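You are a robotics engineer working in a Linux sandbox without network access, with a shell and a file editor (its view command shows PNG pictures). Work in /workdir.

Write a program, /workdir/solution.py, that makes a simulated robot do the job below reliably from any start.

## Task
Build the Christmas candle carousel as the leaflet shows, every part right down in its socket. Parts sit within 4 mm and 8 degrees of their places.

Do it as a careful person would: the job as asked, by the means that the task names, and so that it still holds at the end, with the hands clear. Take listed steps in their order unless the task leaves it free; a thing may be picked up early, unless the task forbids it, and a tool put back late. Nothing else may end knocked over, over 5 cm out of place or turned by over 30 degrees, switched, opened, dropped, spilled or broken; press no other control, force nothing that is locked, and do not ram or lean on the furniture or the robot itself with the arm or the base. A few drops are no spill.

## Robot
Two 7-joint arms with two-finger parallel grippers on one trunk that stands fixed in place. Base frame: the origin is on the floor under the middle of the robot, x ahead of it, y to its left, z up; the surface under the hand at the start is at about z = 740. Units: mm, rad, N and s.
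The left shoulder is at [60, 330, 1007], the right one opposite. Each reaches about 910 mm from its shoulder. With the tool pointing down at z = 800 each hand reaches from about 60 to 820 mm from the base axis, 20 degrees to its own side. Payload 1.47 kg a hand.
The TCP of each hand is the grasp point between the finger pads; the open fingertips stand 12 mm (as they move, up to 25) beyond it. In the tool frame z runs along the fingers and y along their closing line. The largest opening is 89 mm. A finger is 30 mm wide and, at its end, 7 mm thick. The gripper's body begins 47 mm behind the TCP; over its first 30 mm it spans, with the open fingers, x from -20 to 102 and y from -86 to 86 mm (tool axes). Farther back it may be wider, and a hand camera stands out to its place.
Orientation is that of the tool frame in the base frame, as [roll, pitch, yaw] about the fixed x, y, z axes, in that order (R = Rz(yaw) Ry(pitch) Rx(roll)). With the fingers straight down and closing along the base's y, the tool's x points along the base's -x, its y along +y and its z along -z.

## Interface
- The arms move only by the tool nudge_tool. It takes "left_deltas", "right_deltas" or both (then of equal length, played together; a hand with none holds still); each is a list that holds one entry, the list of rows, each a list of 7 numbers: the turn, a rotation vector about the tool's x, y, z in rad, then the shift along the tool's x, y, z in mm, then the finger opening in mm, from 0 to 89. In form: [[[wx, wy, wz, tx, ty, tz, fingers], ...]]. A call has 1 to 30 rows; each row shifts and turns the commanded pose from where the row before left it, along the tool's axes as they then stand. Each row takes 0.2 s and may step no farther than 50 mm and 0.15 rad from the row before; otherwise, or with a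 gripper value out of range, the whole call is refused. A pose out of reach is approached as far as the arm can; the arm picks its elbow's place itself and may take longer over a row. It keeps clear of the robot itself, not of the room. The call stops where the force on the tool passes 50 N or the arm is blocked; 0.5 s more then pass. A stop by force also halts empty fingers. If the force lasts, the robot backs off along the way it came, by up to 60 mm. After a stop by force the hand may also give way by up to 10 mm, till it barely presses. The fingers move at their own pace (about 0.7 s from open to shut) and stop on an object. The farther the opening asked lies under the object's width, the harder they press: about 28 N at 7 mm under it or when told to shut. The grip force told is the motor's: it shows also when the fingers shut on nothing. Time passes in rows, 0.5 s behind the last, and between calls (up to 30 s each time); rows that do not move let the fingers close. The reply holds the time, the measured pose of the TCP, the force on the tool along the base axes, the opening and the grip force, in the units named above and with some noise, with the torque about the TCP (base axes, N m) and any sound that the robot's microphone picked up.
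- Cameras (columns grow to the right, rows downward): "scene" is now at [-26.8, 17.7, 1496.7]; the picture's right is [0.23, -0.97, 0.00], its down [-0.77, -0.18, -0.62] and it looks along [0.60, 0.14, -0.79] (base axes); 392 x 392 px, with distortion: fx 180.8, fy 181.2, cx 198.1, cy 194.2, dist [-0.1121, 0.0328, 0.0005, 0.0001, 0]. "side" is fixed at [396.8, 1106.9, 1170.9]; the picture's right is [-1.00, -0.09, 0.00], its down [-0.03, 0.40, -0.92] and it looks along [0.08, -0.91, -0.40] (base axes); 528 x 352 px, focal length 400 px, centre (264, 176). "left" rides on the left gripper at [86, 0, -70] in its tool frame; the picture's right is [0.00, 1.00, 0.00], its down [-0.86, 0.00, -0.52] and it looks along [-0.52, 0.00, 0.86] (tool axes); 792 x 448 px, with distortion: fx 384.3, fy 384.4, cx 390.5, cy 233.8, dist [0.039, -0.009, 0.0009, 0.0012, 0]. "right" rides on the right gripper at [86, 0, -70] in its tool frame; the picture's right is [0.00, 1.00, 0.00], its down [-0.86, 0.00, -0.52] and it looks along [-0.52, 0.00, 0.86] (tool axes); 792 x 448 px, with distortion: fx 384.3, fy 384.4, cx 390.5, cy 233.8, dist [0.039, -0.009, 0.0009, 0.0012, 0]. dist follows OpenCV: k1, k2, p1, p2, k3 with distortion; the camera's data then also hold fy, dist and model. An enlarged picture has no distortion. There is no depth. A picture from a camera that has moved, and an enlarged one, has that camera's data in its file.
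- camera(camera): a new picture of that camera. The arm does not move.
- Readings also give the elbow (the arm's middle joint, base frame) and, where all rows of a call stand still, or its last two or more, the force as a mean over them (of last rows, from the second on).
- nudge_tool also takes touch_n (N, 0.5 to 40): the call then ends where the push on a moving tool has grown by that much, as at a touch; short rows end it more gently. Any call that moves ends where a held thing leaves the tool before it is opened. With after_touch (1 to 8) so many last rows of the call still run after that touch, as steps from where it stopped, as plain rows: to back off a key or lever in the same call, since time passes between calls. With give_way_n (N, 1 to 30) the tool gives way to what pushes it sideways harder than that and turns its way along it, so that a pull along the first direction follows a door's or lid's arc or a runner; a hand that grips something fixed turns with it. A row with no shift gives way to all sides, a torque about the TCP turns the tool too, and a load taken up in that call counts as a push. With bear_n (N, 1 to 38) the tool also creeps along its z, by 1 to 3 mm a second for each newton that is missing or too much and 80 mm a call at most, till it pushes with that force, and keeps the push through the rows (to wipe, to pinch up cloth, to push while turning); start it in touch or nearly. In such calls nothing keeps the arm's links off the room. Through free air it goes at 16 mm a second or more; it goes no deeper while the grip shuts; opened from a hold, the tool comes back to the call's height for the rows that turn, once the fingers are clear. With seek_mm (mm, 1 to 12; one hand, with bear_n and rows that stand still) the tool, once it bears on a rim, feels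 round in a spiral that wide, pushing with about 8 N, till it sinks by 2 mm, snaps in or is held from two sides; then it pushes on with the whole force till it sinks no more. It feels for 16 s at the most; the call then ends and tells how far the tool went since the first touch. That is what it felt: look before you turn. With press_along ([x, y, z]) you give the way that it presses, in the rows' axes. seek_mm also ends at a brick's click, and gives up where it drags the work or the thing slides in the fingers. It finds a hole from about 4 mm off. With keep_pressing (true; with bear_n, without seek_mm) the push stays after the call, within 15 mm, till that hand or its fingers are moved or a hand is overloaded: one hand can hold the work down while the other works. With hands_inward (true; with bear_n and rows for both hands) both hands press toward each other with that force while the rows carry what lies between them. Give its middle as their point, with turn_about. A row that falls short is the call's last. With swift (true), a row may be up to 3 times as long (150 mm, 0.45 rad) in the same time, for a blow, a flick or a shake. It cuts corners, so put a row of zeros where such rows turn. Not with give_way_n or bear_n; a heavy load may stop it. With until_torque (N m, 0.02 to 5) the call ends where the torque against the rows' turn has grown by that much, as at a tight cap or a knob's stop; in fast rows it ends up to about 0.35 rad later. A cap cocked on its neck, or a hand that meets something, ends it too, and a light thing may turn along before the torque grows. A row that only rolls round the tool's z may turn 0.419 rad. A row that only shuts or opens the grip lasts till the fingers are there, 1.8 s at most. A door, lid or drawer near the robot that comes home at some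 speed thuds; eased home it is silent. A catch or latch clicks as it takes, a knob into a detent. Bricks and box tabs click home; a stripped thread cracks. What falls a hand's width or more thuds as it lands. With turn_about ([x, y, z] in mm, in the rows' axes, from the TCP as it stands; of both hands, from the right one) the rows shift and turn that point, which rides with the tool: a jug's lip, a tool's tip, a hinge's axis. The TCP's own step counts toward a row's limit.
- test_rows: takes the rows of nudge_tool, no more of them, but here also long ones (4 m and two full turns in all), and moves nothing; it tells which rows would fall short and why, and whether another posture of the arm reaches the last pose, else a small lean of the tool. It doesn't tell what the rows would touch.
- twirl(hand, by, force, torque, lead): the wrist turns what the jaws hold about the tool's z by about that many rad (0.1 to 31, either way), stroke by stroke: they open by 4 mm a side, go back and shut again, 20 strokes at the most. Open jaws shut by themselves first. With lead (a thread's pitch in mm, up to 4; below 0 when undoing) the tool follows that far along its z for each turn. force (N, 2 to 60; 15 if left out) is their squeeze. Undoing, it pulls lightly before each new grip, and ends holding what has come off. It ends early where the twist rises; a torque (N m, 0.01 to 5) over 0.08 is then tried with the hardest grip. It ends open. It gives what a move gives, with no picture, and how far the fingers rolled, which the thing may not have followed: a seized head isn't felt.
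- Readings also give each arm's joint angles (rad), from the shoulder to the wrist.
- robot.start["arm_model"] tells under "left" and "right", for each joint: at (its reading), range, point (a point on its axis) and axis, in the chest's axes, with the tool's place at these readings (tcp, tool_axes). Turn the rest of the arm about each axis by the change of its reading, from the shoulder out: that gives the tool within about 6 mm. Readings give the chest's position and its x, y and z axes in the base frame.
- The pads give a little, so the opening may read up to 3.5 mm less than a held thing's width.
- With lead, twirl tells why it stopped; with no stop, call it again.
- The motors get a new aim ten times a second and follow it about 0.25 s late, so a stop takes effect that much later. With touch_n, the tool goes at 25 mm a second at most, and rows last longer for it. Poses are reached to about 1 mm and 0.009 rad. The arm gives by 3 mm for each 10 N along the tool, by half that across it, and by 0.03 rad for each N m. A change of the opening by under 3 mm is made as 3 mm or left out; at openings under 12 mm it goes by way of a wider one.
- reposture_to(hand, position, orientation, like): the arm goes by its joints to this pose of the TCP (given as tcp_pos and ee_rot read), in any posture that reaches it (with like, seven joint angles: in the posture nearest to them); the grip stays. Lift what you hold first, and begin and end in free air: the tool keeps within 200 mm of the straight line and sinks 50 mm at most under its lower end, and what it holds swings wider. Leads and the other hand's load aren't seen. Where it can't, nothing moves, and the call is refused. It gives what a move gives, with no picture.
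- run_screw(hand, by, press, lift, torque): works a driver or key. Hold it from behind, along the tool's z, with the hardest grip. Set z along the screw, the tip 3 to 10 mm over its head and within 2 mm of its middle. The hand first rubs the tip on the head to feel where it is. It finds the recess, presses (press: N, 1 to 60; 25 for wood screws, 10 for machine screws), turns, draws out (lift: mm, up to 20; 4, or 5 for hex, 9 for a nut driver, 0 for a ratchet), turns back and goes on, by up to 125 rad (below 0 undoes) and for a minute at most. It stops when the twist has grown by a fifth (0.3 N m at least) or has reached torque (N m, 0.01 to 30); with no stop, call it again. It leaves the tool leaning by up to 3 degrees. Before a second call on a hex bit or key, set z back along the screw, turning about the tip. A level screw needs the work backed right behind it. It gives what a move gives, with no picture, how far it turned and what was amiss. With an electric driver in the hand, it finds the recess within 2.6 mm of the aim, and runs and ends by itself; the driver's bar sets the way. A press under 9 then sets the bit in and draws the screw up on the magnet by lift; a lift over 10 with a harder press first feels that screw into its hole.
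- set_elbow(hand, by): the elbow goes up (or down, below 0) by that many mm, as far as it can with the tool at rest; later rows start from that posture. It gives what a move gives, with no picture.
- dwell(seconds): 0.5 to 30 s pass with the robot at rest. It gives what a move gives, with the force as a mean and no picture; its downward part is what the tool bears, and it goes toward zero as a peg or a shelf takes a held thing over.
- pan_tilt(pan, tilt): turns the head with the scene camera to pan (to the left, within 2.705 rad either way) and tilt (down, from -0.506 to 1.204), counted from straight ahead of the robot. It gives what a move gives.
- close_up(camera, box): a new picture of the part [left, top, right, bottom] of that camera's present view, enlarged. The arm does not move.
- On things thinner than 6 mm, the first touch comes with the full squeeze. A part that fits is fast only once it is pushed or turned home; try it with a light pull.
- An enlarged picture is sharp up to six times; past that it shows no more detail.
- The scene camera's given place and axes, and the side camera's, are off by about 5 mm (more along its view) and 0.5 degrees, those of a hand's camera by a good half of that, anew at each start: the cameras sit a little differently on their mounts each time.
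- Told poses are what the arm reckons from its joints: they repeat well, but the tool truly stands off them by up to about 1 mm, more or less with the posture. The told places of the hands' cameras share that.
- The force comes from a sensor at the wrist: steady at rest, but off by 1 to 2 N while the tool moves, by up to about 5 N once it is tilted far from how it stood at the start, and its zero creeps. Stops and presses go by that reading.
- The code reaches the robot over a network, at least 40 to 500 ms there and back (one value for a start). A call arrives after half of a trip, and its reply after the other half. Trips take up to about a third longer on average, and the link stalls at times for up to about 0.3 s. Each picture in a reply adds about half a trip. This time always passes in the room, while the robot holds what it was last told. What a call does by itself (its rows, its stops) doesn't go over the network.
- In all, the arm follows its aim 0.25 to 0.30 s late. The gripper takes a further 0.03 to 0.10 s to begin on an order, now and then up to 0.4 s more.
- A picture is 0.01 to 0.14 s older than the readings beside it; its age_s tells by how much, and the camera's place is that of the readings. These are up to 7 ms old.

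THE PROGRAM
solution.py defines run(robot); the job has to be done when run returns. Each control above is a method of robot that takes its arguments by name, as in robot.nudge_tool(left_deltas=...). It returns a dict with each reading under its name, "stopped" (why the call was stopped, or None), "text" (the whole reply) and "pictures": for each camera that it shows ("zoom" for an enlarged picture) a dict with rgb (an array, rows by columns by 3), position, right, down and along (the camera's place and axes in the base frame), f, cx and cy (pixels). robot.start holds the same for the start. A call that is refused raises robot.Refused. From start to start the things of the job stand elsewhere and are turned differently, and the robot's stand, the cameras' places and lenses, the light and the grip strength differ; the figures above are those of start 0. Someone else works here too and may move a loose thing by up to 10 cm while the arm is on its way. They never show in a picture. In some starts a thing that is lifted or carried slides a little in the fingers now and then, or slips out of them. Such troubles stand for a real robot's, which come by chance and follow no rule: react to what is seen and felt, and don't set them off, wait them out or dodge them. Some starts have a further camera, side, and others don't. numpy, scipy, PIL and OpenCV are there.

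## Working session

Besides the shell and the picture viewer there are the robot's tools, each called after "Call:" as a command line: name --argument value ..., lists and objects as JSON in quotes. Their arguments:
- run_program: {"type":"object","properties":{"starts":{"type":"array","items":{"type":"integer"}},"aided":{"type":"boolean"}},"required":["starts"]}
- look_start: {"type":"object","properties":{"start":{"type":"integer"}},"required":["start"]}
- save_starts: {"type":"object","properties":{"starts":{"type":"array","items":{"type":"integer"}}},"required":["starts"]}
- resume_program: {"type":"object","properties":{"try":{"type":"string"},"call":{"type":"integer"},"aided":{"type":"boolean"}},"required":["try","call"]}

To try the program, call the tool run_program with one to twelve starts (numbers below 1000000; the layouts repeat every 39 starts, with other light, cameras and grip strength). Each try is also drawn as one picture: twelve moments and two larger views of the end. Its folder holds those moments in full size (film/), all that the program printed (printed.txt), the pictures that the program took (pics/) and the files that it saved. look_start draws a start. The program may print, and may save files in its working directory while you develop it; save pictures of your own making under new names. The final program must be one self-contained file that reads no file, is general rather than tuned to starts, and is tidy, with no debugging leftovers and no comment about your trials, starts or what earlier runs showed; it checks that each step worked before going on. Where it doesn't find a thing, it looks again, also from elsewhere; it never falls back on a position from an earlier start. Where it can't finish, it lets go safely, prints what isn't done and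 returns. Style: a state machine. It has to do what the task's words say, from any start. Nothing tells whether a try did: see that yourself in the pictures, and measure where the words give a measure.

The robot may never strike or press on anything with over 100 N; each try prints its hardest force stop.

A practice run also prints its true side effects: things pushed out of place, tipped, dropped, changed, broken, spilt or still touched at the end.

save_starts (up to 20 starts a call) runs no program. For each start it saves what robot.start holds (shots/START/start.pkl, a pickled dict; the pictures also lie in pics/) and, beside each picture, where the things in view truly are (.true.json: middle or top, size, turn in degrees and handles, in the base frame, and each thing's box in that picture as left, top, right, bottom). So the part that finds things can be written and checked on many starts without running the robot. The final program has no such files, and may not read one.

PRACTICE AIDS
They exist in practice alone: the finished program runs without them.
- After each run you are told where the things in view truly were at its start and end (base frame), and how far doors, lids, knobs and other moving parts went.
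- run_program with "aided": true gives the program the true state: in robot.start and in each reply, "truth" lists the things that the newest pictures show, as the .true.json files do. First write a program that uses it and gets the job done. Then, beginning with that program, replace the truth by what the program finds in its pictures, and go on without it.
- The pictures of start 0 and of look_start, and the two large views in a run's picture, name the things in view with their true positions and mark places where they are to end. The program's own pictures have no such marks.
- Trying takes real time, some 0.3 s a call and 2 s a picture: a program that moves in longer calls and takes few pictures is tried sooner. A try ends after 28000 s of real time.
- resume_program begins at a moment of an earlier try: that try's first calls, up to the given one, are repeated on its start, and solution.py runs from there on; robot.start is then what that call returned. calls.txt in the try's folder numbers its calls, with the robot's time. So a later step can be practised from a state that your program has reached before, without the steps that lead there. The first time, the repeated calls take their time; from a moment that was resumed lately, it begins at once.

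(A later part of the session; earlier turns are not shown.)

```bash
cd /workdir && cat src/c_fit.py src/d_arm.py
```

```text
# ---------------------------------------------------------------- pictures and edge fitting

# Colours against the table's green: the logarithms of red / green, blue / green and brightness.
SWATCHES = np.array([
    (TABLE, 0, 0, 0), (TABLE, 0, 0, 0.3), (TABLE, -0.02, -0.03, -0.5), (TABLE, 0, -0.05, -1),
    (WOOD, 0.35, -0.11, 0.5), (WOOD, 0.4, -0.2, 0.1), (WOOD, 0.38, -0.24, -0.4),
    (RED, 0.8, 0.16, 0), (RED, 1.2, 0.15, -0.6), (RED, 0.6, 0.15, 0.2), (RED, 0.9, 0.1, -1),
    (BROWN, 0.62, -0.22, -0.15), (BROWN, 0.55, -0.1, 0.05), (BROWN, 0.68, -0.25, -0.8),
    (BRASS, 0.42, -0.9, 0), (BRASS, 0.38, -0.6, 0.3), (BRASS, 0.4, -0.7, -0.7),
    (WHITE, 0.24, 0.13, 0.6), (WHITE, 0.24, 0.13, 0.1),
    (FIR, -0.42, -0.37, -0.45), (FIR, -0.3, -0.3, -0.9),
    (DARK, 0.22, 0.14, -1.2), (DARK, 0.22, 0.14, -0.6)])


class Camera:
    """What has been learnt about a hand camera: how it sits on its mount and how it sees the table."""

    def __init__(self, mount):
        self.mount, self.correction = mount, np.eye(4)
        self.greens = []

    def note_green(self, rgb):
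        red, green, blue = np.log(rgb[::8, ::8].reshape(-1, 3) + 4.0).T
        table = (green - (red + blue) / 2 > 0.1) & (green > max(np.median(green) - 0.5, 3.5)) & (green > red - 0.02)
        if table.mean() > 0.15:
            self.greens.append([np.median(c[table]) for c in (red, green, blue)])

    def materials(self, rgb):
        """The likeliest material at each pixel."""
        level = np.log(cv2.GaussianBlur(rgb.astype(np.float32), (0, 0), 0.8) + 4) - np.median(self.greens, 0)
        colour = level @ np.array([[1, 0, 0], [-1, -1, 0.3], [0, 1, 0]])
        swatches = SWATCHES[:, 1:] * [1, 1, 0.3]
        return SWATCHES[np.argmax(colour @ swatches.T - 0.5 * np.sum(swatches ** 2, 1), -1), 0].astype(np.uint8)


class View:
    """An undistorted picture from a hand camera, with the poses of the camera and the fingers."""

    def __init__(self, picture, camera, tool, gap, load=()):
        self.rgb = np.ascontiguousarray(picture['rgb'])
        self.f = picture['f']
        self.centre = np.array([picture['cx'], picture['cy']]) - 0.5
        self.size = np.array(self.rgb.shape[1::-1])
        self.told, self.camera, self.tool, self.gap = tool @ camera.mount, camera, tool, gap
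        self.screens = [(finger_mesh(gap, 1.2), tool), *load]
        self.blurs = {}

    @property
    def T(self):
        return self.told @ self.camera.correction

    def materials(self):
        return self.camera.materials(self.rgb)

    def cover(self, bodies):
        """The pixels in which these bodies show."""
        mask = np.zeros(self.rgb.shape[:2], np.uint8)
        for mesh, pose in bodies:
            for piece in mesh.pieces:
                seen = apply(inv(self.T) @ pose, piece)
                if seen[:, 2].max() > 20:
                    seen[:, 2] = np.maximum(seen[:, 2], 10)
                    cv2.fillConvexPoly(mask, cv2.convexHull(np.round(self.pixels(seen)).astype(np.int32)), 1)
        return mask > 0

    def pixels(self, seen):
        return self.f * seen[..., :2] / np.maximum(seen[..., 2:], 1.0) + self.centre

    def project(self, points):
        return self.pixels(apply(inv(self.T), points))

    def inside(self, uv, border=0):
        return np.all((uv >= border) & (uv <= self.size - 1 - border), axis=-1)

    def on_level(self, uv, z):
        """Where the rays of these pixels meet the level z."""
        xy = (np.asarray(uv, float) - self.centre) / self.f
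        ray = np.concatenate([xy, np.ones_like(xy[..., :1])], -1) @ self.T[:3, :3].T
        return self.T[:3, 3] + ray * (z - self.T[2, 3]) / np.minimum(ray[..., 2:], -0.02)

    def scale_at(self, point):
        """Pixels to the millimetre."""
        return self.f / max(apply(inv(self.T), point)[2], 20.0)

    def sample(self, uv, blur):
        if blur not in self.blurs:
            smooth = cv2.GaussianBlur(self.rgb.astype(np.float32), (0, 0), blur)
            self.blurs[blur] = np.sqrt(smooth / (smooth.mean() + 1) + 0.05)
        return np.stack([ndimage.map_coordinates(self.blurs[blur][..., k], [uv[..., 1], uv[..., 0]],
                                                 order=1, mode='nearest') for k in range(3)], -1)

    def hidden(self, seen, bodies):
        """Which of these points, in camera axes, lie behind one of the bodies (mesh, pose)."""
        out = np.zeros(len(seen), bool)
        ray = seen[:, :2] / seen[:, 2:]
        for mesh, pose in bodies if len(seen) else ():
            T = inv(self.T) @ pose
            middle = apply(T, mesh.middle)
            if np.linalg.norm(np.cross(unit(seen), middle), axis=1).min() > mesh.radius:
                continue
            corners = apply(T, mesh.V)[mesh.F]
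            normal = mesh.normal @ T[:3, :3].T
            level = np.sum(normal * corners[:, 0], 1)
            front = (level < 0) & (corners[..., 2].min(1) > 5)
            corners, normal, level = corners[front], normal[front], level[front]
            shape = corners[..., :2] / corners[..., 2:]
            low, high = shape.min(1), shape.max(1)
            i, k = np.nonzero((ray[:, None, 0] >= low[:, 0]) & (ray[:, None, 0] <= high[:, 0])
                              & (ray[:, None, 1] >= low[:, 1]) & (ray[:, None, 1] <= high[:, 1]))
            d = shape[k] - ray[i, None]
            e = np.roll(d, -1, axis=1)
            within = np.all(d[..., 0] * e[..., 1] - d[..., 1] * e[..., 0] <= 0, axis=1)
            toward = np.sum(normal[k] * seen[i], 1)
            before = (toward - level[k] < -0.25)
            out[i[within & before]] = True
        return out


def contour(view, mesh, pose, others=(), count=500):
    """Visible points of the mesh's outline and creases: edge, place along it, point and direction."""
    T = inv(view.T) @ pose
    eye = inv(T)[:3, 3]
    front = np.sum(mesh.normal * (eye - mesh.V[mesh.F[:, 0]]), 1) > 0
    one, two = front[mesh.sides[:, 0]], front[mesh.sides[:, 1]]
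    edges = np.nonzero((one != two) | (mesh.crease & one))[0]
    ends = view.pixels(apply(T, mesh.V[mesh.E[edges]]))
    length = np.minimum(np.linalg.norm(ends[:, 1] - ends[:, 0], axis=1), 3000) + 1e-9
    run = np.cumsum(length)
    marks = np.arange(1.0, run[-1], max(run[-1] / (2 * count), 3.0))
    k = np.searchsorted(run, marks)
    edge, along = edges[k], 1 - (run[k] - marks) / length[k]
    a, b = mesh.V[mesh.E[edge, 0]], mesh.V[mesh.E[edge, 1]]
    points = a + (b - a) * along[:, None]
    seen = apply(T, points)
    keep = np.nonzero((seen[:, 2] > 20) & view.inside(view.pixels(seen), 4))[0]
    keep = keep[~view.hidden(seen[keep], [(mesh, pose), *others, *view.screens])]
    return edge[keep], along[keep], points[keep], unit(b - a)[keep]


def edge_normals(view, pose, points, directions):
    uv = view.project(apply(pose, points))
    tangent = unit(view.project(apply(pose, points + 0.1 * directions)) - uv)
    return uv, np.c_[-tangent[:, 1], tangent[:, 0]]


def find_edges(view, uv, normal, reach):
    """The offset of the likeliest picture edge along each normal, and how clear it is (0 to 1)."""
    pitch = max(0.5, reach / 14)
    blur = 1.0 if reach < 8 else 1.6
    offsets = np.arange(-np.ceil(reach / pitch) - 2, np.ceil(reach / pitch) + 2.5) * pitch
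    tangent = np.c_[normal[:, 1], -normal[:, 0]]
    line = uv[:, None] + offsets[:, None] * normal[:, None]
    colour = sum(view.sample(line + side * tangent[:, None], blur) for side in (-1.5, 0, 1.5)) / 3
    slope = np.linalg.norm(colour[:, 2:] - colour[:, :-2], axis=2) / (2 * pitch)
    left, mid, right = slope[:, :-2], slope[:, 1:-1], slope[:, 2:]
    offsets = offsets[2:-2]
    merit = np.where((mid >= left) & (mid > right), np.sqrt(mid), 0) / (1 + 2 * (offsets / reach) ** 2)
    rows, best = np.arange(len(uv)), merit.argmax(1)
    a, b, c = left[rows, best], mid[rows, best], right[rows, best]
    found = offsets[best] + pitch * np.clip((a - c) / np.minimum(2 * (a - 2 * b + c), -1e-9), -0.5, 0.5)
    clear = np.clip((b - 0.006) / 0.02, 0, 1) * (merit[rows, best] > 0)
    return found, clear


def edge_misses(view, seen, normal, target):
    """By how many pixels each point misses its edge, and how that changes as the point moves."""
    depth = seen[:, 2:]
    slope = np.c_[normal, -np.sum(normal * seen[:, :2] / depth, 1)] * view.f / depth
    return np.sum(normal * (target - view.pixels(seen)), 1), slope


class Fit:
    """A fitted pose and the edges that its outline met.

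    share tells how much of the outline was found, crosswise how much of what runs across the picture.
    """

    def __init__(self, pose, share=0.0, crosswise=0.0, points=0, matches=()):
        self.pose, self.share, self.crosswise, self.points, self.matches = pose, share, crosswise, points, matches


def fit_pose(mesh, pose, views, spread, reach=3.0, others=(), pivot=None, expected=None, axes=np.eye(3)):
    """Moves the pose until the mesh's edges lie on the pictures' edges.

    spread holds how far the pose may lie from the expected one: three turns (rad) and three
    shifts (mm) of the pivot along the axes. reach (mm) is how far edges are sought at first.
    """
    pivot = mesh.middle if pivot is None else pivot
    expected = pose if expected is None else expected
    axes = np.kron(np.eye(2), axes)
    prior = axes @ np.diag(1 / np.asarray(spread, float) ** 2) @ axes.T
    for width in (reach, reach * 0.7, reach * 0.45, reach * 0.25, reach * 0.12, 0, 0):
        matches = []
        for view in views:
            _, _, points, directions = contour(view, mesh, pose, others)
            if len(points):
                uv, normal = edge_normals(view, pose, points, directions)
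                pixels = max(width * view.scale_at(apply(pose, pivot)), 2.5)
                found, clear = find_edges(view, uv, normal, pixels)
                matches.append((view, points, normal, uv + found[:, None] * normal, clear, pixels))
        if not matches:
            return Fit(pose)
        for _ in range(4):
            centre = apply(pose, pivot)
            information = prior.copy()
            pull = prior @ np.r_[rotvec(expected[:3, :3] @ pose[:3, :3].T), apply(expected, pivot) - centre]
            met = []
            for view, points, normal, target, clear, pixels in matches:
                world = apply(pose, points)
                miss, slope = edge_misses(view, apply(inv(view.T), world), normal, target)
                slope = slope @ view.T[:3, :3].T
                J = np.c_[np.cross(world - centre, slope), slope]
                scale = pixels / 3.5
                weight = clear / (1 + (miss / scale) ** 2) ** 2 / (2 * scale) ** 2
                information += J.T @ (J * weight[:, None])
                pull += J.T @ (miss * weight)
                met.append((clear > 0.1) & (np.abs(miss) < max(1.4, 0.2 * view.scale_at(centre))))
            step = np.linalg.solve(information, pull)
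            pose = shifted(turned(pose, step[:3], centre), step[3:])
    met, across = np.concatenate(met), np.concatenate([match[2][:, 1] ** 2 for match in matches])
    return Fit(pose, met.mean(), met @ across / (across.sum() + 3), len(met), matches)


def slide_to_edges(view, mesh, pose, spread, reach, others=()):
    """Shifts the pose by up to reach mm across the picture, to where its outline meets most edges."""
    _, _, points, directions = contour(view, mesh, pose, others, count=200)
    if len(points) < 10:
        return pose
    uv, normal = edge_normals(view, pose, points, directions)
    centre = apply(pose, points).mean(0)
    pixels = reach * view.scale_at(centre)
    pitch = max(1.0, pixels / 16)
    smooth = cv2.GaussianBlur(view.rgb.astype(np.float32), (0, 0), max(1.0, 0.6 * pitch))
    smooth = np.sqrt(smooth / (smooth.mean() + 1) + 0.05)
    gy, gx = np.gradient(smooth, axis=(0, 1))
    steps = np.arange(-np.ceil(pixels / pitch), np.ceil(pixels / pitch) + 1) * pitch
    grid = np.array(list(itertools.product(steps, steps)))
    u, v = np.moveaxis(np.clip(np.round(uv + grid[:, None]).astype(int), 0, view.size - 1), -1, 0)
    across = np.linalg.norm(gx[v, u] * normal[:, :1] + gy[v, u] * normal[:, 1:], axis=-1)
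    along = np.linalg.norm(gx[v, u] * normal[:, 1:] - gy[v, u] * normal[:, :1], axis=-1)
    score = np.clip(across - along, 0, 0.05 / max(1.0, 0.6 * pitch)).mean(1)
    best = grid[np.argmax(score * (1 - 0.1 * np.sum(grid ** 2, 1) / pixels ** 2))]
    J = (view.project(centre + np.eye(3)) - view.project(centre)).T
    cover = np.diag(np.asarray(spread[3:], float) ** 2)
    return shifted(pose, cover @ J.T @ np.linalg.solve(J @ cover @ J.T + 0.25 * np.eye(2), best))


# ---------------------------------------------------------------- the arms

class Trouble(Exception):
    """A step did not go as planned."""


class NoWay(Trouble):
    """A hand cannot be taken safely to a pose."""


class Kinematics:
    """Forward and inverse kinematics of one arm, for many poses at once."""

    def __init__(self, model, chest):
        self.at = np.array(model['at'])
        self.limits = np.array(model['range'])
        self.points = apply(chest, model['point'])
        self.axes = unit(np.array(model['axis']) @ chest[:3, :3].T)
        self.tool = chest @ frame(model['tcp'], Rotation.from_matrix(np.transpose(model['tool_axes'])).as_matrix())
        self.shoulder = self.points[1]

    def forward(self, q):
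        """Tool rotation and position, and each joint's point and axis."""
        R, p = np.tile(np.eye(3), (len(q), 1, 1)), np.zeros((len(q), 3))
        points, axes = [], []
        for k, (point, axis) in enumerate(zip(self.points, self.axes)):
            points.append(R @ point + p)
            axes.append(R @ axis)
            K = np.cross(np.eye(3), axis)
            a = (q[:, k] - self.at[k])[:, None, None]
            R = R @ (np.eye(3) + np.sin(a) * K + (1 - np.cos(a)) * (K @ K))
            p = points[-1] - R @ point
        return R @ self.tool[:3, :3], R @ self.tool[:3, 3] + p, np.stack(points, 1), np.stack(axes, 1)

    def poses(self, q):
        R, p, _, _ = self.forward(q)
        out = np.tile(np.eye(4), (len(q), 1, 1))
        out[:, :3, :3], out[:, :3, 3] = R, p
        return out

    def strain(self, q):
        """How awkward each posture is: near a joint's limit, stretched, or with the wrist straight."""
        spare = np.minimum(q - self.limits[:, 0], self.limits[:, 1] - q)
        return (np.sum(np.maximum(0, 1 - spare / 0.5) ** 2, 1) + 4 * np.maximum(0, 1.2 - q[:, 3]) ** 2
                + 6 * np.maximum(0, 0.35 - np.abs(q[:, 5])) + 0.03 * q[:, 6] ** 2 + 0.1 * q[:, 4] ** 2)

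    def seed(self, poses):
        """An elbow-up posture near each pose."""
        z = poses[:, :3, 2]
        out = poses[:, :3, 3] - 247 * z - self.shoulder
        azimuth = np.arctan2(out[:, 1], out[:, 0])
        q = np.tile([0, 0.4, 0, 1.6, 0, 1.2, 0], (len(poses), 1))
        q[:, 0] = azimuth * self.axes[0, 2]
        q[:, 5] -= 0.7 * (z[:, 0] * np.cos(azimuth) + z[:, 1] * np.sin(azimuth))
        R, _, _, axes = self.forward(q)
        x, wanted = R[:, :, 0], poses[:, :3, 0]
        q[:, 6] = np.arctan2(np.sum(np.cross(x, wanted) * axes[:, 6], 1), np.sum(x * wanted, 1))
        return q

    def solve(self, poses, start=None, rounds=22):
        """Joint angles for the poses, and for each whether it is reached with room to spare."""
        poses = np.asarray(poses)
        q = self.seed(poses) if start is None else np.array(start, float)
        low, high = self.limits[:, 0] + 0.1, self.limits[:, 1] - 0.1
        low[3] = 0.56
        for k in range(rounds + 1):
            R, p, points, axes = self.forward(q)
            miss = np.c_[(poses[:, :3, 3] - p) / 300, rotvec(poses[:, :3, :3] @ R.transpose(0, 2, 1))]
            if k == rounds:
                break
            J = np.concatenate([np.cross(axes, p[:, None] - points) / 300, axes], 2).transpose(0, 2, 1)
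            back = J.transpose(0, 2, 1) @ np.linalg.inv(J @ J.transpose(0, 2, 1) + 0.001 * np.eye(6))
            ease = -q * [0, 0, 0.5, 0, 0.1, 0, 0] * (k < rounds - 5)
            step = ease + (back @ (miss - (J @ ease[..., None])[..., 0])[..., None])[..., 0]
            q = np.clip(q + step / np.maximum(1, np.abs(step).max(1, keepdims=True) / 0.4), low, high)
        return q, np.linalg.norm(miss, axis=1) < 0.004


class Arm:
    """One arm with its gripper and camera."""

    def __init__(self, robot, side, readings):
        self.robot, self.side, self.readings = robot, side, readings
        start = robot.start
        chest = frame(start['chest position'], np.transpose(start['chest axes']))
        self.kinematics = Kinematics(start['arm_model'][side], chest)
        self.lens = start['pictures'][side]
        axes = Rotation.from_matrix(np.transpose([self.lens[name] for name in ('right', 'down', 'along')]))
        self.camera = Camera(inv(self.pose) @ frame(self.lens['position'], axes.as_matrix()))
        self.aim = self.pose
        self.opening = float(self.reading('finger_gap'))
        self.other = None
        self.parked = None
        self.held, self.hold, self.width = None, None, 0.0
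        self.mishaps = []

    def reading(self, name):
        return self.readings[f'{self.side}_{name}']

    @property
    def pose(self):
        return frame(self.reading('tcp_pos'), Rotation.from_euler('xyz', self.reading('ee_rot')).as_matrix())

    @property
    def joints(self):
        return np.array(self.reading('joint angles'))

    @property
    def force(self):
        return np.array(self.reading('force'))

    @property
    def gap(self):
        return self.reading('finger_gap')

    @property
    def mount(self):
        return self.camera.mount @ self.camera.correction

    def take(self, reply):
        self.readings.update(reply)
        if self.held:
            self.held.pose = self.pose @ self.hold
            if self.gap < self.width - 3.5:
                lost, self.held, self.aim = self.held, None, self.pose
                raise Trouble(f'the {lost.kind.name} has slipped from the {self.side} hand')
        return reply['stopped']

    def off(self, pose):
        """How far the tool stands from a pose, in mm and rad."""
        error = inv(self.pose) @ pose
        return norm(error[:3, 3]), norm(rotvec(error[:3, :3]))

    def move(self, *poses, step=40.0, turn=0.12, opening=None, still=0, **options):
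        """Goes through the poses on straight lines. Returns why it was stopped, or None."""
        if opening is not None:
            self.opening = float(np.clip(opening, 0, 89))
        rows = []
        for pose in poses:
            way = pose[:3, 3] - self.aim[:3, 3]
            twist = rotvec(self.aim[:3, :3].T @ pose[:3, :3])
            n = max(1, int(np.ceil(max(norm(way) / step, norm(twist) / turn))))
            for k in range(n):
                R = self.aim[:3, :3] @ rot(twist * k / n)
                rows.append([*(twist / n), *(R.T @ way / n), self.opening])
            self.aim = pose
        rows += [[0, 0, 0, 0, 0, 0, self.opening]] * still
        stopped = None
        while rows and not stopped:
            chunk, rows = np.array(rows[:30], float).tolist(), rows[30:]
            stopped = self.take(self.robot.nudge_tool(**{self.side + '_deltas': [chunk]}, **options))
        distance, angle = self.off(self.aim)
        if stopped or distance > 3 or angle > 0.025:
            self.aim = frame(self.pose[:3, 3], (self.pose if angle > 0.025 else self.aim)[:3, :3])
        return stopped

    def shift(self, by, **options):
        return self.move(shifted(self.aim, by), **options)

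    def grip(self, opening, still=2):
        return self.move(opening=opening, still=still)

    def settle(self, pose, point=(0, 0, 0), tolerance=0.3):
        """Brings a point of the tool frame closely to where it lies at this pose.

        The joints move in steps of up to a millimetre, so the tool comes down with slightly
        different tilts until one of them lands near enough.
        """
        goal, nominal = apply(pose, point), self.aim
        for attempt in range(14):
            here, askew = apply(self.pose, point), self.off(pose)[1] > 0.011
            miss = goal - here
            if norm(miss[:2]) < tolerance * (1 + 0.06 * attempt) and abs(miss[2]) < 1 and not askew:
                break
            nominal = turned(nominal, askew * rotvec(pose[:3, :3] @ self.pose[:3, :3].T), here)
            nominal = shifted(nominal, miss * (1 if norm(miss) > 1.2 else 0.4))
            aim = turned(nominal, 0.0025 * heading(2.4 * attempt), goal)
            stopped = self.move(shifted(aim, 3 * Z), aim, step=12)
            if stopped:
                raise Trouble(f'the {self.side} hand was stopped: {stopped}')
        note('   settle', attempt, miss.round(2), round(self.off(pose)[1], 4))  # DBG

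    def seek(self, direction, force, width):
        """Bears on a rim and feels round for the hole."""
        along = (direction @ self.aim[:3, :3]).tolist()
        return self.move(still=3, bear_n=force, seek_mm=width, press_along=along)

    def reposture(self, pose, joints):
        """Goes to a pose by the joints, so that the elbow ends where it is meant to."""
        stopped = self.take(self.robot.reposture_to(
            hand=self.side, position=pose[:3, 3].tolist(), like=[float(a) for a in joints],
            orientation=Rotation.from_matrix(pose[:3, :3]).as_euler('xyz').tolist()))
        self.aim = pose if self.off(pose)[0] < 2.5 else self.pose
        return stopped

    def weight(self):
        self.move(still=4)
        return -self.reading('mean force')[2]

    def photo(self, points=None, border=12, load=()):
        """A picture from the hand camera, enlarged on these points; the load's bodies only hide things in it."""
        height, width = self.lens['rgb'].shape[:2]
        low, high = np.zeros(2), np.array([width, height], float)
        if points is not None:
            seen = apply(inv(self.pose @ self.mount), points)
            uv = self.lens['f'] * seen[:, :2] / np.maximum(seen[:, 2:], 20) + [self.lens['cx'], self.lens['cy']]
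            a, b = np.clip(uv.min(0) - border, low, high), np.clip(uv.max(0) + border, low, high)
            half = high / 2 * max(((b - a) / high).max(), 0.18)
            middle = np.clip((a + b) / 2, half, high - half)
            low, high = middle - half, middle + half
        picture = self.robot.close_up(camera=self.side, box=[int(round(c)) for c in (*low, *high)])['pictures']['zoom']
        return View(picture, self.camera, self.pose, self.gap, load)


def tool_axes(azimuth, lean=0.0, roll=0.0):
    """Fingers down with the camera toward the azimuth, then leaning so that they point that way."""
    return rot(Z * azimuth) @ rot(-Y * lean) @ rot(X * roll) @ np.diag([1.0, -1.0, -1.0])
```

```bash
cd /workdir && cat src/e_find.py
```

```text
# ---------------------------------------------------------------- finding things on the table

TABLE_Z = 740.0
ON_TABLE = (0.01, 0.01, 1.0, 20.0, 20.0, 1.0)


class Chart:
    """The views laid over one another as seen from above, at any height over the table."""

    CELL = 2.5
    CORNER = np.array([100.0, -800.0])
    SHAPE = (720, 440)

    def __init__(self, views, known=(), table=None):
        self.views = views
        self.pictures = [view.materials.copy() for view in views]
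        self.levels = {}
        self.off_table = np.zeros(self.SHAPE, bool)
        if table is not None:
            corners = np.round((table - self.CORNER) / self.CELL).astype(np.int32)
            self.off_table = cv2.polylines(cv2.fillConvexPoly(np.ones(self.SHAPE), corners, 0), [corners], True, 0, 16) > 0
        for view, picture in zip(views, self.pictures):
            picture[view.cover(view.screens)] = 255
        self.leave_out(known)

    def leave_out(self, bodies):
        for view, picture in zip(self.views, self.pictures):
            picture[view.cover(bodies)] = 255
        self.levels.clear()

    def place(self, cells):
        return self.CORNER + self.CELL * np.asarray(cells, float)

    def warp(self, view, picture, height):
        to_world = np.array([[self.CELL, 0, self.CORNER[0]], [0, self.CELL, self.CORNER[1]],
                             [0, 0, TABLE_Z + height], [0, 0, 1]])
        K = np.array([[view.f, 0, view.centre[0]], [0, view.f, view.centre[1]], [0, 0, 1]])
        H = K @ inv(view.T)[:3] @ to_world
        flat_view = cv2.warpPerspective(picture, H, self.SHAPE[::-1], flags=cv2.INTER_NEAREST | cv2.WARP_INVERSE_MAP,
                                        borderValue=255)
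        rows, columns = np.ogrid[:self.SHAPE[0], :self.SHAPE[1]]
        flat_view[H[2, 0] * columns + H[2, 1] * rows + H[2, 2] < 20] = 255
        return flat_view

    def level(self, height):
        """For each material, the share of the views that show it in each cell."""
        if height not in self.levels:
            stack = np.array([self.warp(v, p, height) for v, p in zip(self.views, self.pictures)])
            stack[:, self.off_table] = 255
            seen = np.maximum(np.sum(stack != 255, 0), 1)
            self.levels[height] = [(np.sum(stack == m, 0) / seen).astype(np.float32) for m in range(DARK)]
        return self.levels[height]

    def table(self):
        """The table top's outline."""
        green = cv2.morphologyEx((self.level(0)[TABLE] > 0.6).astype(np.uint8), cv2.MORPH_OPEN, np.ones((7, 7)))
        outlines, _ = cv2.findContours(green, cv2.RETR_EXTERNAL, cv2.CHAIN_APPROX_SIMPLE)
        largest = max(map(cv2.contourArea, outlines))
        corners = np.vstack([o[:, 0] for o in outlines if cv2.contourArea(o) > 0.03 * largest])
        return cv2.convexHull(self.place(corners).astype(np.float32))[:, 0]

    def matches(self, mesh, rest, height, period, count):
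        """The best places (score, pose) for a mesh that rests so, judged at this height."""
        points, face = mesh.surface(1.5)
        points, material = apply(rest, points), mesh.material[face]
        order = np.argsort(points[:, 2])
        order = order[points[order, 2] < height + 25]
        points, material = points[order], material[order]
        middle = (points.max(0) + points.min(0)) / 2 * [1, 1, 0]
        extent = np.linalg.norm((points - middle)[:, :2], axis=1).max()
        half = int(extent / self.CELL) + 5
        shares = self.level(height)
        best, best_yaw = np.full(self.SHAPE, -1, np.float32), np.zeros(self.SHAPE, np.float32)
        for yaw in np.linspace(0, period, int(period * extent / 9) + 1, endpoint=False):
            cells = np.round(((points - middle) @ rot(Z * yaw).T)[:, :2] / self.CELL).astype(int) + half
            plan = np.zeros((2 * half + 1,) * 2, np.uint8)
            plan[cells[:, 1], cells[:, 0]] = material
            rim = (cv2.dilate(plan, np.ones((7, 7))) > 0) & (cv2.dilate(plan, np.ones((3, 3))) == 0)
            areas = np.bincount(plan.ravel(), minlength=DARK)[:DARK] * (np.arange(DARK) != TABLE)
            weights = np.sqrt(areas) / np.sqrt(areas).sum()
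            score = 0
            for m in np.nonzero(areas > 0.03 * areas.sum())[0]:
                kernel = (plan == m) * weights[m] / areas[m] - (m == areas.argmax()) * 0.7 * rim / rim.sum()
                score = score + cv2.filter2D(shares[m], -1, kernel.astype(np.float32))
            best_yaw[score > best] = yaw
            best = np.maximum(best, score)
        found = []
        for _ in range(count):
            row, column = np.unravel_index(best.argmax(), self.SHAPE)
            pose = flat(*self.place((column, row)), TABLE_Z, best_yaw[row, column]) @ frame(-middle) @ rest
            found.append((float(best[row, column]), pose))
            cv2.circle(best, (int(column), int(row)), 7, -1, -1)
        return found

    def best_lean(self, pose):
        """A leaning turntable turned and shifted to where its disc and its shaft show in their colours."""
        points, face = TURNTABLE.mesh.surface(6)
        material = TURNTABLE.mesh.material[face]
        points, material = points[material != RED], material[material != RED]
        weight = 1 / np.bincount(material)[material]
        disc = apply(pose, (0, 0, 27))
        poses = np.array([shifted(turned(pose, Z * yaw, disc), (x, y, 0)) for yaw in np.arange(0, 2 * PI, 0.07)
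                          for x in range(-6, 7, 3) for y in range(-6, 7, 3)])
        world = points @ poses[:, :3, :3].transpose(0, 2, 1) + poses[:, None, :3, 3]
        score = np.zeros(len(poses))
        for view, picture in zip(self.views, self.pictures):
            if view.inside(view.project(disc)):
                u, v = np.moveaxis(np.clip(np.round(view.project(world)).astype(int), 0, view.size - 1), -1, 0)
                score += (picture[v, u] == material) @ weight
        return poses[score.argmax()]


def likeness(mesh, pose, views, others=()):
    """The share of the mesh's visible surface that shows in its own colours, and how much of it is seen."""
    points, face = mesh.surface(3 if mesh.radius < 100 else 6)
    points, normals, material = apply(pose, points), mesh.normal[face] @ pose[:3, :3].T, mesh.material[face]
    agree, total = 0, 0
    for view in views:
        seen = apply(inv(view.T), points)
        facing = np.sum(normals * unit(view.T[:3, 3] - points), 1) > 0.4
        k = np.nonzero(facing & (material != DARK) & (seen[:, 2] > 20) & view.inside(view.pixels(seen)))[0]
        k = k[~view.hidden(seen[k], [(mesh, pose), *others, *view.screens])]
        u, v = np.round(view.pixels(seen[k])).astype(int).T
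        agree, total = agree + np.sum(view.materials[v, u] == material[k]), total + len(k)
    return agree / max(total, 1), total / len(points)


def sighting(view, mesh, pose, others, reach):
    """The mesh's edges in a view whose camera may still be off, or None if it does not show well."""
    start = slide_to_edges(view, mesh, pose, (0, 0, 0, 20, 20, 1), reach, others)
    fit = fit_pose(mesh, start, [view], (0.02, 0.02, 0.05, reach, reach, 4), 0.4 * reach, others)
    return fit.matches[0] if fit.share > 0.65 and fit.points > 50 else None


def finger_sighting(view):
    bare = copy.copy(view)
    bare.screens = [block_behind_fingers(view)]
    match = sighting(bare, finger_mesh(view.gap, pieces=3), view.tool, [], 5)
    return match and (view, *match[1:])


def block_behind_fingers(view):
    tip = fingertip(view.gap)
    return Mesh(block((-16, 16), (-70, 70), (tip - 45, tip - 28), DARK)), view.tool


def adjust_cameras(bodies, views):
    """Corrects the cameras' mounts so that all views agree on the fingers and on the bodies (mesh, pose).

    Each view may itself be off a little, as the told poses are. Returns the bodies' poses.
    """
    spread = []

    def unknown(turn, shift):
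        spread.append(np.r_[np.broadcast_to(turn, 3), np.broadcast_to(shift, 3)])
        return len(spread) - 1

    starts = [frame((*pose[:2, 3], TABLE_Z), rot(swing(pose[:3, 2], Z)) @ pose[:3, :3]) for _, pose in bodies]
    of_body = [unknown((0.003, 0.003, 1), (30, 30, 0.3)) for _ in bodies]
    of_camera = {view.camera: unknown(0.006, 2.5) for view in views}
    of_fingers = {view.camera: unknown(0.004, 0.25) for view in views}
    sightings = []
    for view in views:
        c, j = of_camera[view.camera], unknown(0.001, 0.5)
        sightings.append((finger_sighting(view), view.tool, of_fingers[view.camera], unknown(1e-4, 0.1), c))
        for k, (mesh, pose) in enumerate(bodies):
            sightings.append((sighting(view, mesh, pose, bodies[:k] + bodies[k + 1:], 10), starts[k], of_body[k], j, c))
    spread = np.array(spread)
    x = np.zeros_like(spread)

    def motion(k):
        return frame(x[k, 3:], rot(x[k, :3]))

    for scale in (20, 10, 5, 2, 1, 0.7, 0.7, 0.7):
        information, pull = np.diag(1 / spread.ravel() ** 2), -(x / spread ** 2).ravel()
        for match, start, k, j, c in sightings:
            if match:
                view, points, normal, target, clear, _ = match
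                T = inv(view.told @ motion(j) @ motion(c)) @ start @ motion(k)
                seen = apply(T, points)
                miss, slope = edge_misses(view, seen, normal, target)
                of_eye = -np.c_[np.cross(seen, slope), slope]
                J = np.c_[np.cross(points, slope @ T[:3, :3]), slope @ T[:3, :3], of_eye, of_eye]
                weight = clear / (1 + (miss / scale) ** 2) ** 2 / 2
                columns = (6 * np.array([[k], [j], [c]]) + np.arange(6)).ravel()
                information[np.ix_(columns, columns)] += J.T @ (J * weight[:, None])
                pull[columns] += J.T @ (miss * weight)
        x += np.linalg.solve(information, pull).reshape(-1, 6)
    for camera, c in of_camera.items():
        camera.correction = motion(c)
    return [start @ motion(k) for start, k in zip(starts, of_body)]


def edge_strength(view, mesh, pose, others):
    _, _, points, directions = contour(view, mesh, pose, others, count=200)
    if len(points) == 0:
        return 0.0
    uv, normal = edge_normals(view, pose, points, directions)
    step = max(1.0, 0.8 * view.scale_at(pose[:3, 3]))
    change = view.sample(uv + step * normal, round(step)) - view.sample(uv - step * normal, round(step))
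    return np.minimum(np.linalg.norm(change, axis=1), 0.15).mean()


def best_spin(kind, pose, views, others):
    """The pose turned about its own axis to where its rings or holes meet the pictures' edges."""
    poses = [pose @ flat(0, 0, 0, a) for a in np.arange(-kind.period / 2, kind.period / 2, 0.085)]
    return max(poses, key=lambda T: sum(edge_strength(view, kind.mesh, T, others) for view in views))


def locate(kind, pose, views, others, spread, reach, pivot=None):
    """Fits a thing near this pose in the views that show it best. Returns the fit and its likeness."""
    amounts = [likeness(kind.mesh, pose, [view], others)[1] for view in views]
    best = [views[k] for k in np.argsort(amounts)[::-1][:3] if amounts[k] > max(0.4 * max(amounts), 0.02)]
    if not best:
        return Fit(pose), 0.0
    start = slide_to_edges(best[0], kind.mesh, pose, spread, reach, others)
    if kind in (HUB, TURNTABLE):
        starts = [start]
        if kind is TURNTABLE:
            starts += [turned(T, tilt * heading(k * PI / 3), apply(T, 12 * Z))
                       for T, tilt in ((pose, 0.07), (start, 0.04)) for k in range(6)]
        fits = [fit_pose(kind.mesh, T, best, spread, 4, others, pivot, pose) for T in starts]
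        start = pose = best_spin(kind, max(fits, key=lambda fit: fit.share).pose, best, others)
    fits = [fit_pose(kind.mesh, T, best, spread, width, others, pivot, pose)
            for T, width in ((pose, 2.5), (start, 0.6 * reach + 1))]
    fit = max(fits, key=lambda fit: fit.share)
    return fit, likeness(kind.mesh, fit.pose, best, others)[0]


def nearest_fit(kind, seat, pose):
    """The seat turned about its axis as near to the pose as the part's shape allows."""
    yaw = bearing_of((inv(seat) @ pose)[:3, 0])
    return seat @ flat(0, 0, 0, yaw - wrap(yaw, kind.period) if kind in (CROSS, VANE) else yaw)


def misfit(kind, seat, pose):
    """How far a part is from sitting in a seat, in mm and rad."""
    error = inv(nearest_fit(kind, seat, pose)) @ pose
    return norm(error[:3, 3]), norm(rotvec(error[:3, :3]))


class Thing:
    """A thing on the table; a part that is built in also knows its holder and which seat of it it has."""

    def __init__(self, kind, pose):
        self.kind, self.pose = kind, pose
        self.holder, self.seat = None, None

    def __str__(self):
        return f'{self.kind.name} at {self.middle.round().astype(int).tolist()}'

    @property
    def spread(self):
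        """How far its pose may be off, by the way in which it stands."""
        if self.holder and self.kind not in (TURNTABLE, HUB):
            return 0.04, 0.04, 0.05, 0.6, 0.6, 3
        standing = self.pose[2, 2] > 0.998 and self.pose[2, 3] < TABLE_Z + 3 and self.kind is not TURNTABLE
        return (0.005, 0.005, 0.2, 8, 8, 0.8) if standing else (0.04, 0.04, 0.2, 8, 8, 1)

    @property
    def pivot(self):
        return 0 * Z if self.holder else self.kind.mesh.middle

    @property
    def body(self):
        return self.kind.mesh, self.pose

    @property
    def middle(self):
        return apply(self.pose, self.kind.mesh.middle)

    def points(self, spacing=4):
        return apply(self.pose, self.kind.mesh.surface(spacing)[0])


class Scene:
    """Everything that is known to stand on the table."""

    KINDS = (LEAFLET, BASE, TURNTABLE, CROSS, POST_RACK, VANE_RACK, POST, CANDLE, STAND, HUB, VANE, TREE)

    def __init__(self):
        self.things = []
        self.table = None

    def all(self, kind):
        return [thing for thing in self.things if thing.kind is kind]

    def one(self, kind):
        return next(iter(self.all(kind)), None)

    def missing(self):
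        return [kind for kind in self.KINDS if len(self.all(kind)) < kind.count]

    def bodies(self, *without):
        return [thing.body for thing in self.things if thing not in without]

    def cloud(self, *without):
        return np.vstack([np.zeros((1, 3))] + [thing.points(12 if thing.kind is LEAFLET else 4)
                                               for thing in self.things if thing not in without])

    def riders(self, holder):
        return [rider for thing in self.things if thing.holder is holder for rider in (thing, *self.riders(thing))]

    def move(self, thing, pose):
        """Gives a thing a new pose; what is built into it goes along."""
        motion = pose @ inv(thing.pose)
        for rider in self.riders(thing):
            rider.pose = motion @ rider.pose
        thing.pose = pose

    def loose(self, kind):
        return [thing for thing in self.all(kind) if thing.seat is None]

    def wanting(self):
        """How many parts of each kind are still to be built in, in the leaflet's order."""
        counts = {kind: kind.count - sum(thing.seat is not None for thing in self.all(kind)) for kind in SEATS}
        return {kind: count for kind, count in counts.items() if count}

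    def free_seats(self, kind):
        """The poses of the seats for this kind that are still empty, by their numbers."""
        holder = self.one(SEATS[kind].holder) if kind in SEATS else None
        if not holder or not (holder.holder or holder.kind is BASE):
            return {}
        taken = [thing.seat for thing in self.all(kind)]
        return {k: holder.pose @ pose for k, pose in enumerate(SEATS[kind].poses) if k not in taken}

    def assign(self, thing):
        """Notes the seat in which a part sits, if it does."""
        thing.holder, thing.seat = None, None
        for k, seat in self.free_seats(thing.kind).items():
            distance, angle = misfit(thing.kind, seat, thing.pose)
            if distance < 3.2 and angle < 0.11:
                thing.holder, thing.seat = self.one(SEATS[thing.kind].holder), k

    def on_table(self, point):
        """How far this point lies inside the table's outline."""
        return cv2.pointPolygonTest(self.table, (float(point[0]), float(point[1])), True)

    def is_new(self, kind, pose):
        middle = apply(pose, kind.mesh.middle)
        return self.on_table(middle) > -5 and all(norm(thing.middle - middle) > 12 for thing in self.things)

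    def rack_of(self, thing):
        """The rack in which a part stands, if it does."""
        return next((rack for rack in self.things for kind, slot in rack.kind.slots
                     if kind is thing.kind and norm((rack.pose @ slot - thing.pose)[:3, 3]) < 10), None)

    def review(self, views, *held):
        """Looks for each thing where it was, and forgets it if it is no longer there."""
        for thing in sorted(self.things, key=lambda thing: self.KINDS.index(thing.kind)):
            others = self.bodies(thing)
            if thing in self.things and thing not in held and likeness(*thing.body, views, others)[1] > 0.1:
                fit, alike = locate(thing.kind, thing.pose, views, others, thing.spread, 5, thing.pivot)
                (fit.share < 0.7 or alike < 0.7) and note('   review', thing, (fit.pose - thing.pose)[:3, 3].round(1), round(fit.share, 2), round(alike, 2))  # DBG
                if min(fit.share, alike) > (0.7 if thing.kind in SEATS and thing.seat is None else 0.55):
                    self.move(thing, fit.pose)
                    if thing.seat is None or thing.kind is not TREE:
                        self.assign(thing)
                elif thing.seat is None or fit.share + alike < 0.7:
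                    gone = [thing, *self.riders(thing)]
                    self.things = [other for other in self.things if other not in gone]

    def candidates(self, kind, chart):
        """Lists of poses in which to look for a kind of thing, each with how far off they may be."""
        slots = [rack.pose @ slot for rack in self.things for held, slot in rack.kind.slots if held is kind]
        yield [*self.free_seats(kind).values(), *slots], (0.03, 0.03, 0.03, 2, 2, 1), 3
        for rest, height in kind.rests:
            wanted = kind.count - len(self.all(kind))
            if wanted:
                upright = rest[2, 2] > 0.999
                matches = chart.matches(kind.mesh, rest, height, kind.period if upright else 2 * PI, wanted + 2)
                poses = [pose for score, pose in matches if score > 0.3]
                if kind is TURNTABLE and not upright:
                    poses = [chart.best_lean(pose) for pose in poses[:2]]
                if kind is LEAFLET:
                    poses = [pose if pose[0, 0] > 0 else pose @ flat(193, 0, 0, PI) for pose in poses]
                loose = kind is TURNTABLE or not upright
                yield poses, (0.06, 0.06, 0.3, 8, 8, 2) if loose else ON_TABLE, 25 if kind is LEAFLET else 8

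    def search(self, views):
        """Adds the missing things that the views show; a poor fit is taken only if no better one turns up."""
        chart = Chart(views, self.bodies(), self.table)
        for kind in self.missing():
            found = []
            for poses, spread, reach in self.candidates(kind, chart):
                for pose in poses:
                    if self.is_new(kind, pose) and likeness(kind.mesh, pose, views, self.bodies())[0] > 0.35:
                        fit, alike = locate(kind, pose, views, self.bodies(), spread, reach)
                        DBG > 1 and note('   ', kind.name, fit.pose[:3, 3].round(1), round(fit.share, 2), round(alike, 2), fit.points)  # DBG
                        if fit.share > 0.5 and alike > 0.65 and fit.points > 15:
                            found.append((fit.share + alike, fit.pose))
                self.adopt(kind, [entry for entry in found if entry[0] > 1.65], chart)
            self.adopt(kind, found, chart)

    def adopt(self, kind, found, chart):
        for merit, pose in sorted(found, key=lambda entry: -entry[0]):
            if kind in self.missing() and self.is_new(kind, pose):
                self.things.append(Thing(kind, pose))
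                merit < 1.6 and note('   weak', self.things[-1], round(merit, 2))  # DBG
                self.assign(self.things[-1])
                chart.leave_out([(kind.mesh, pose)])
```

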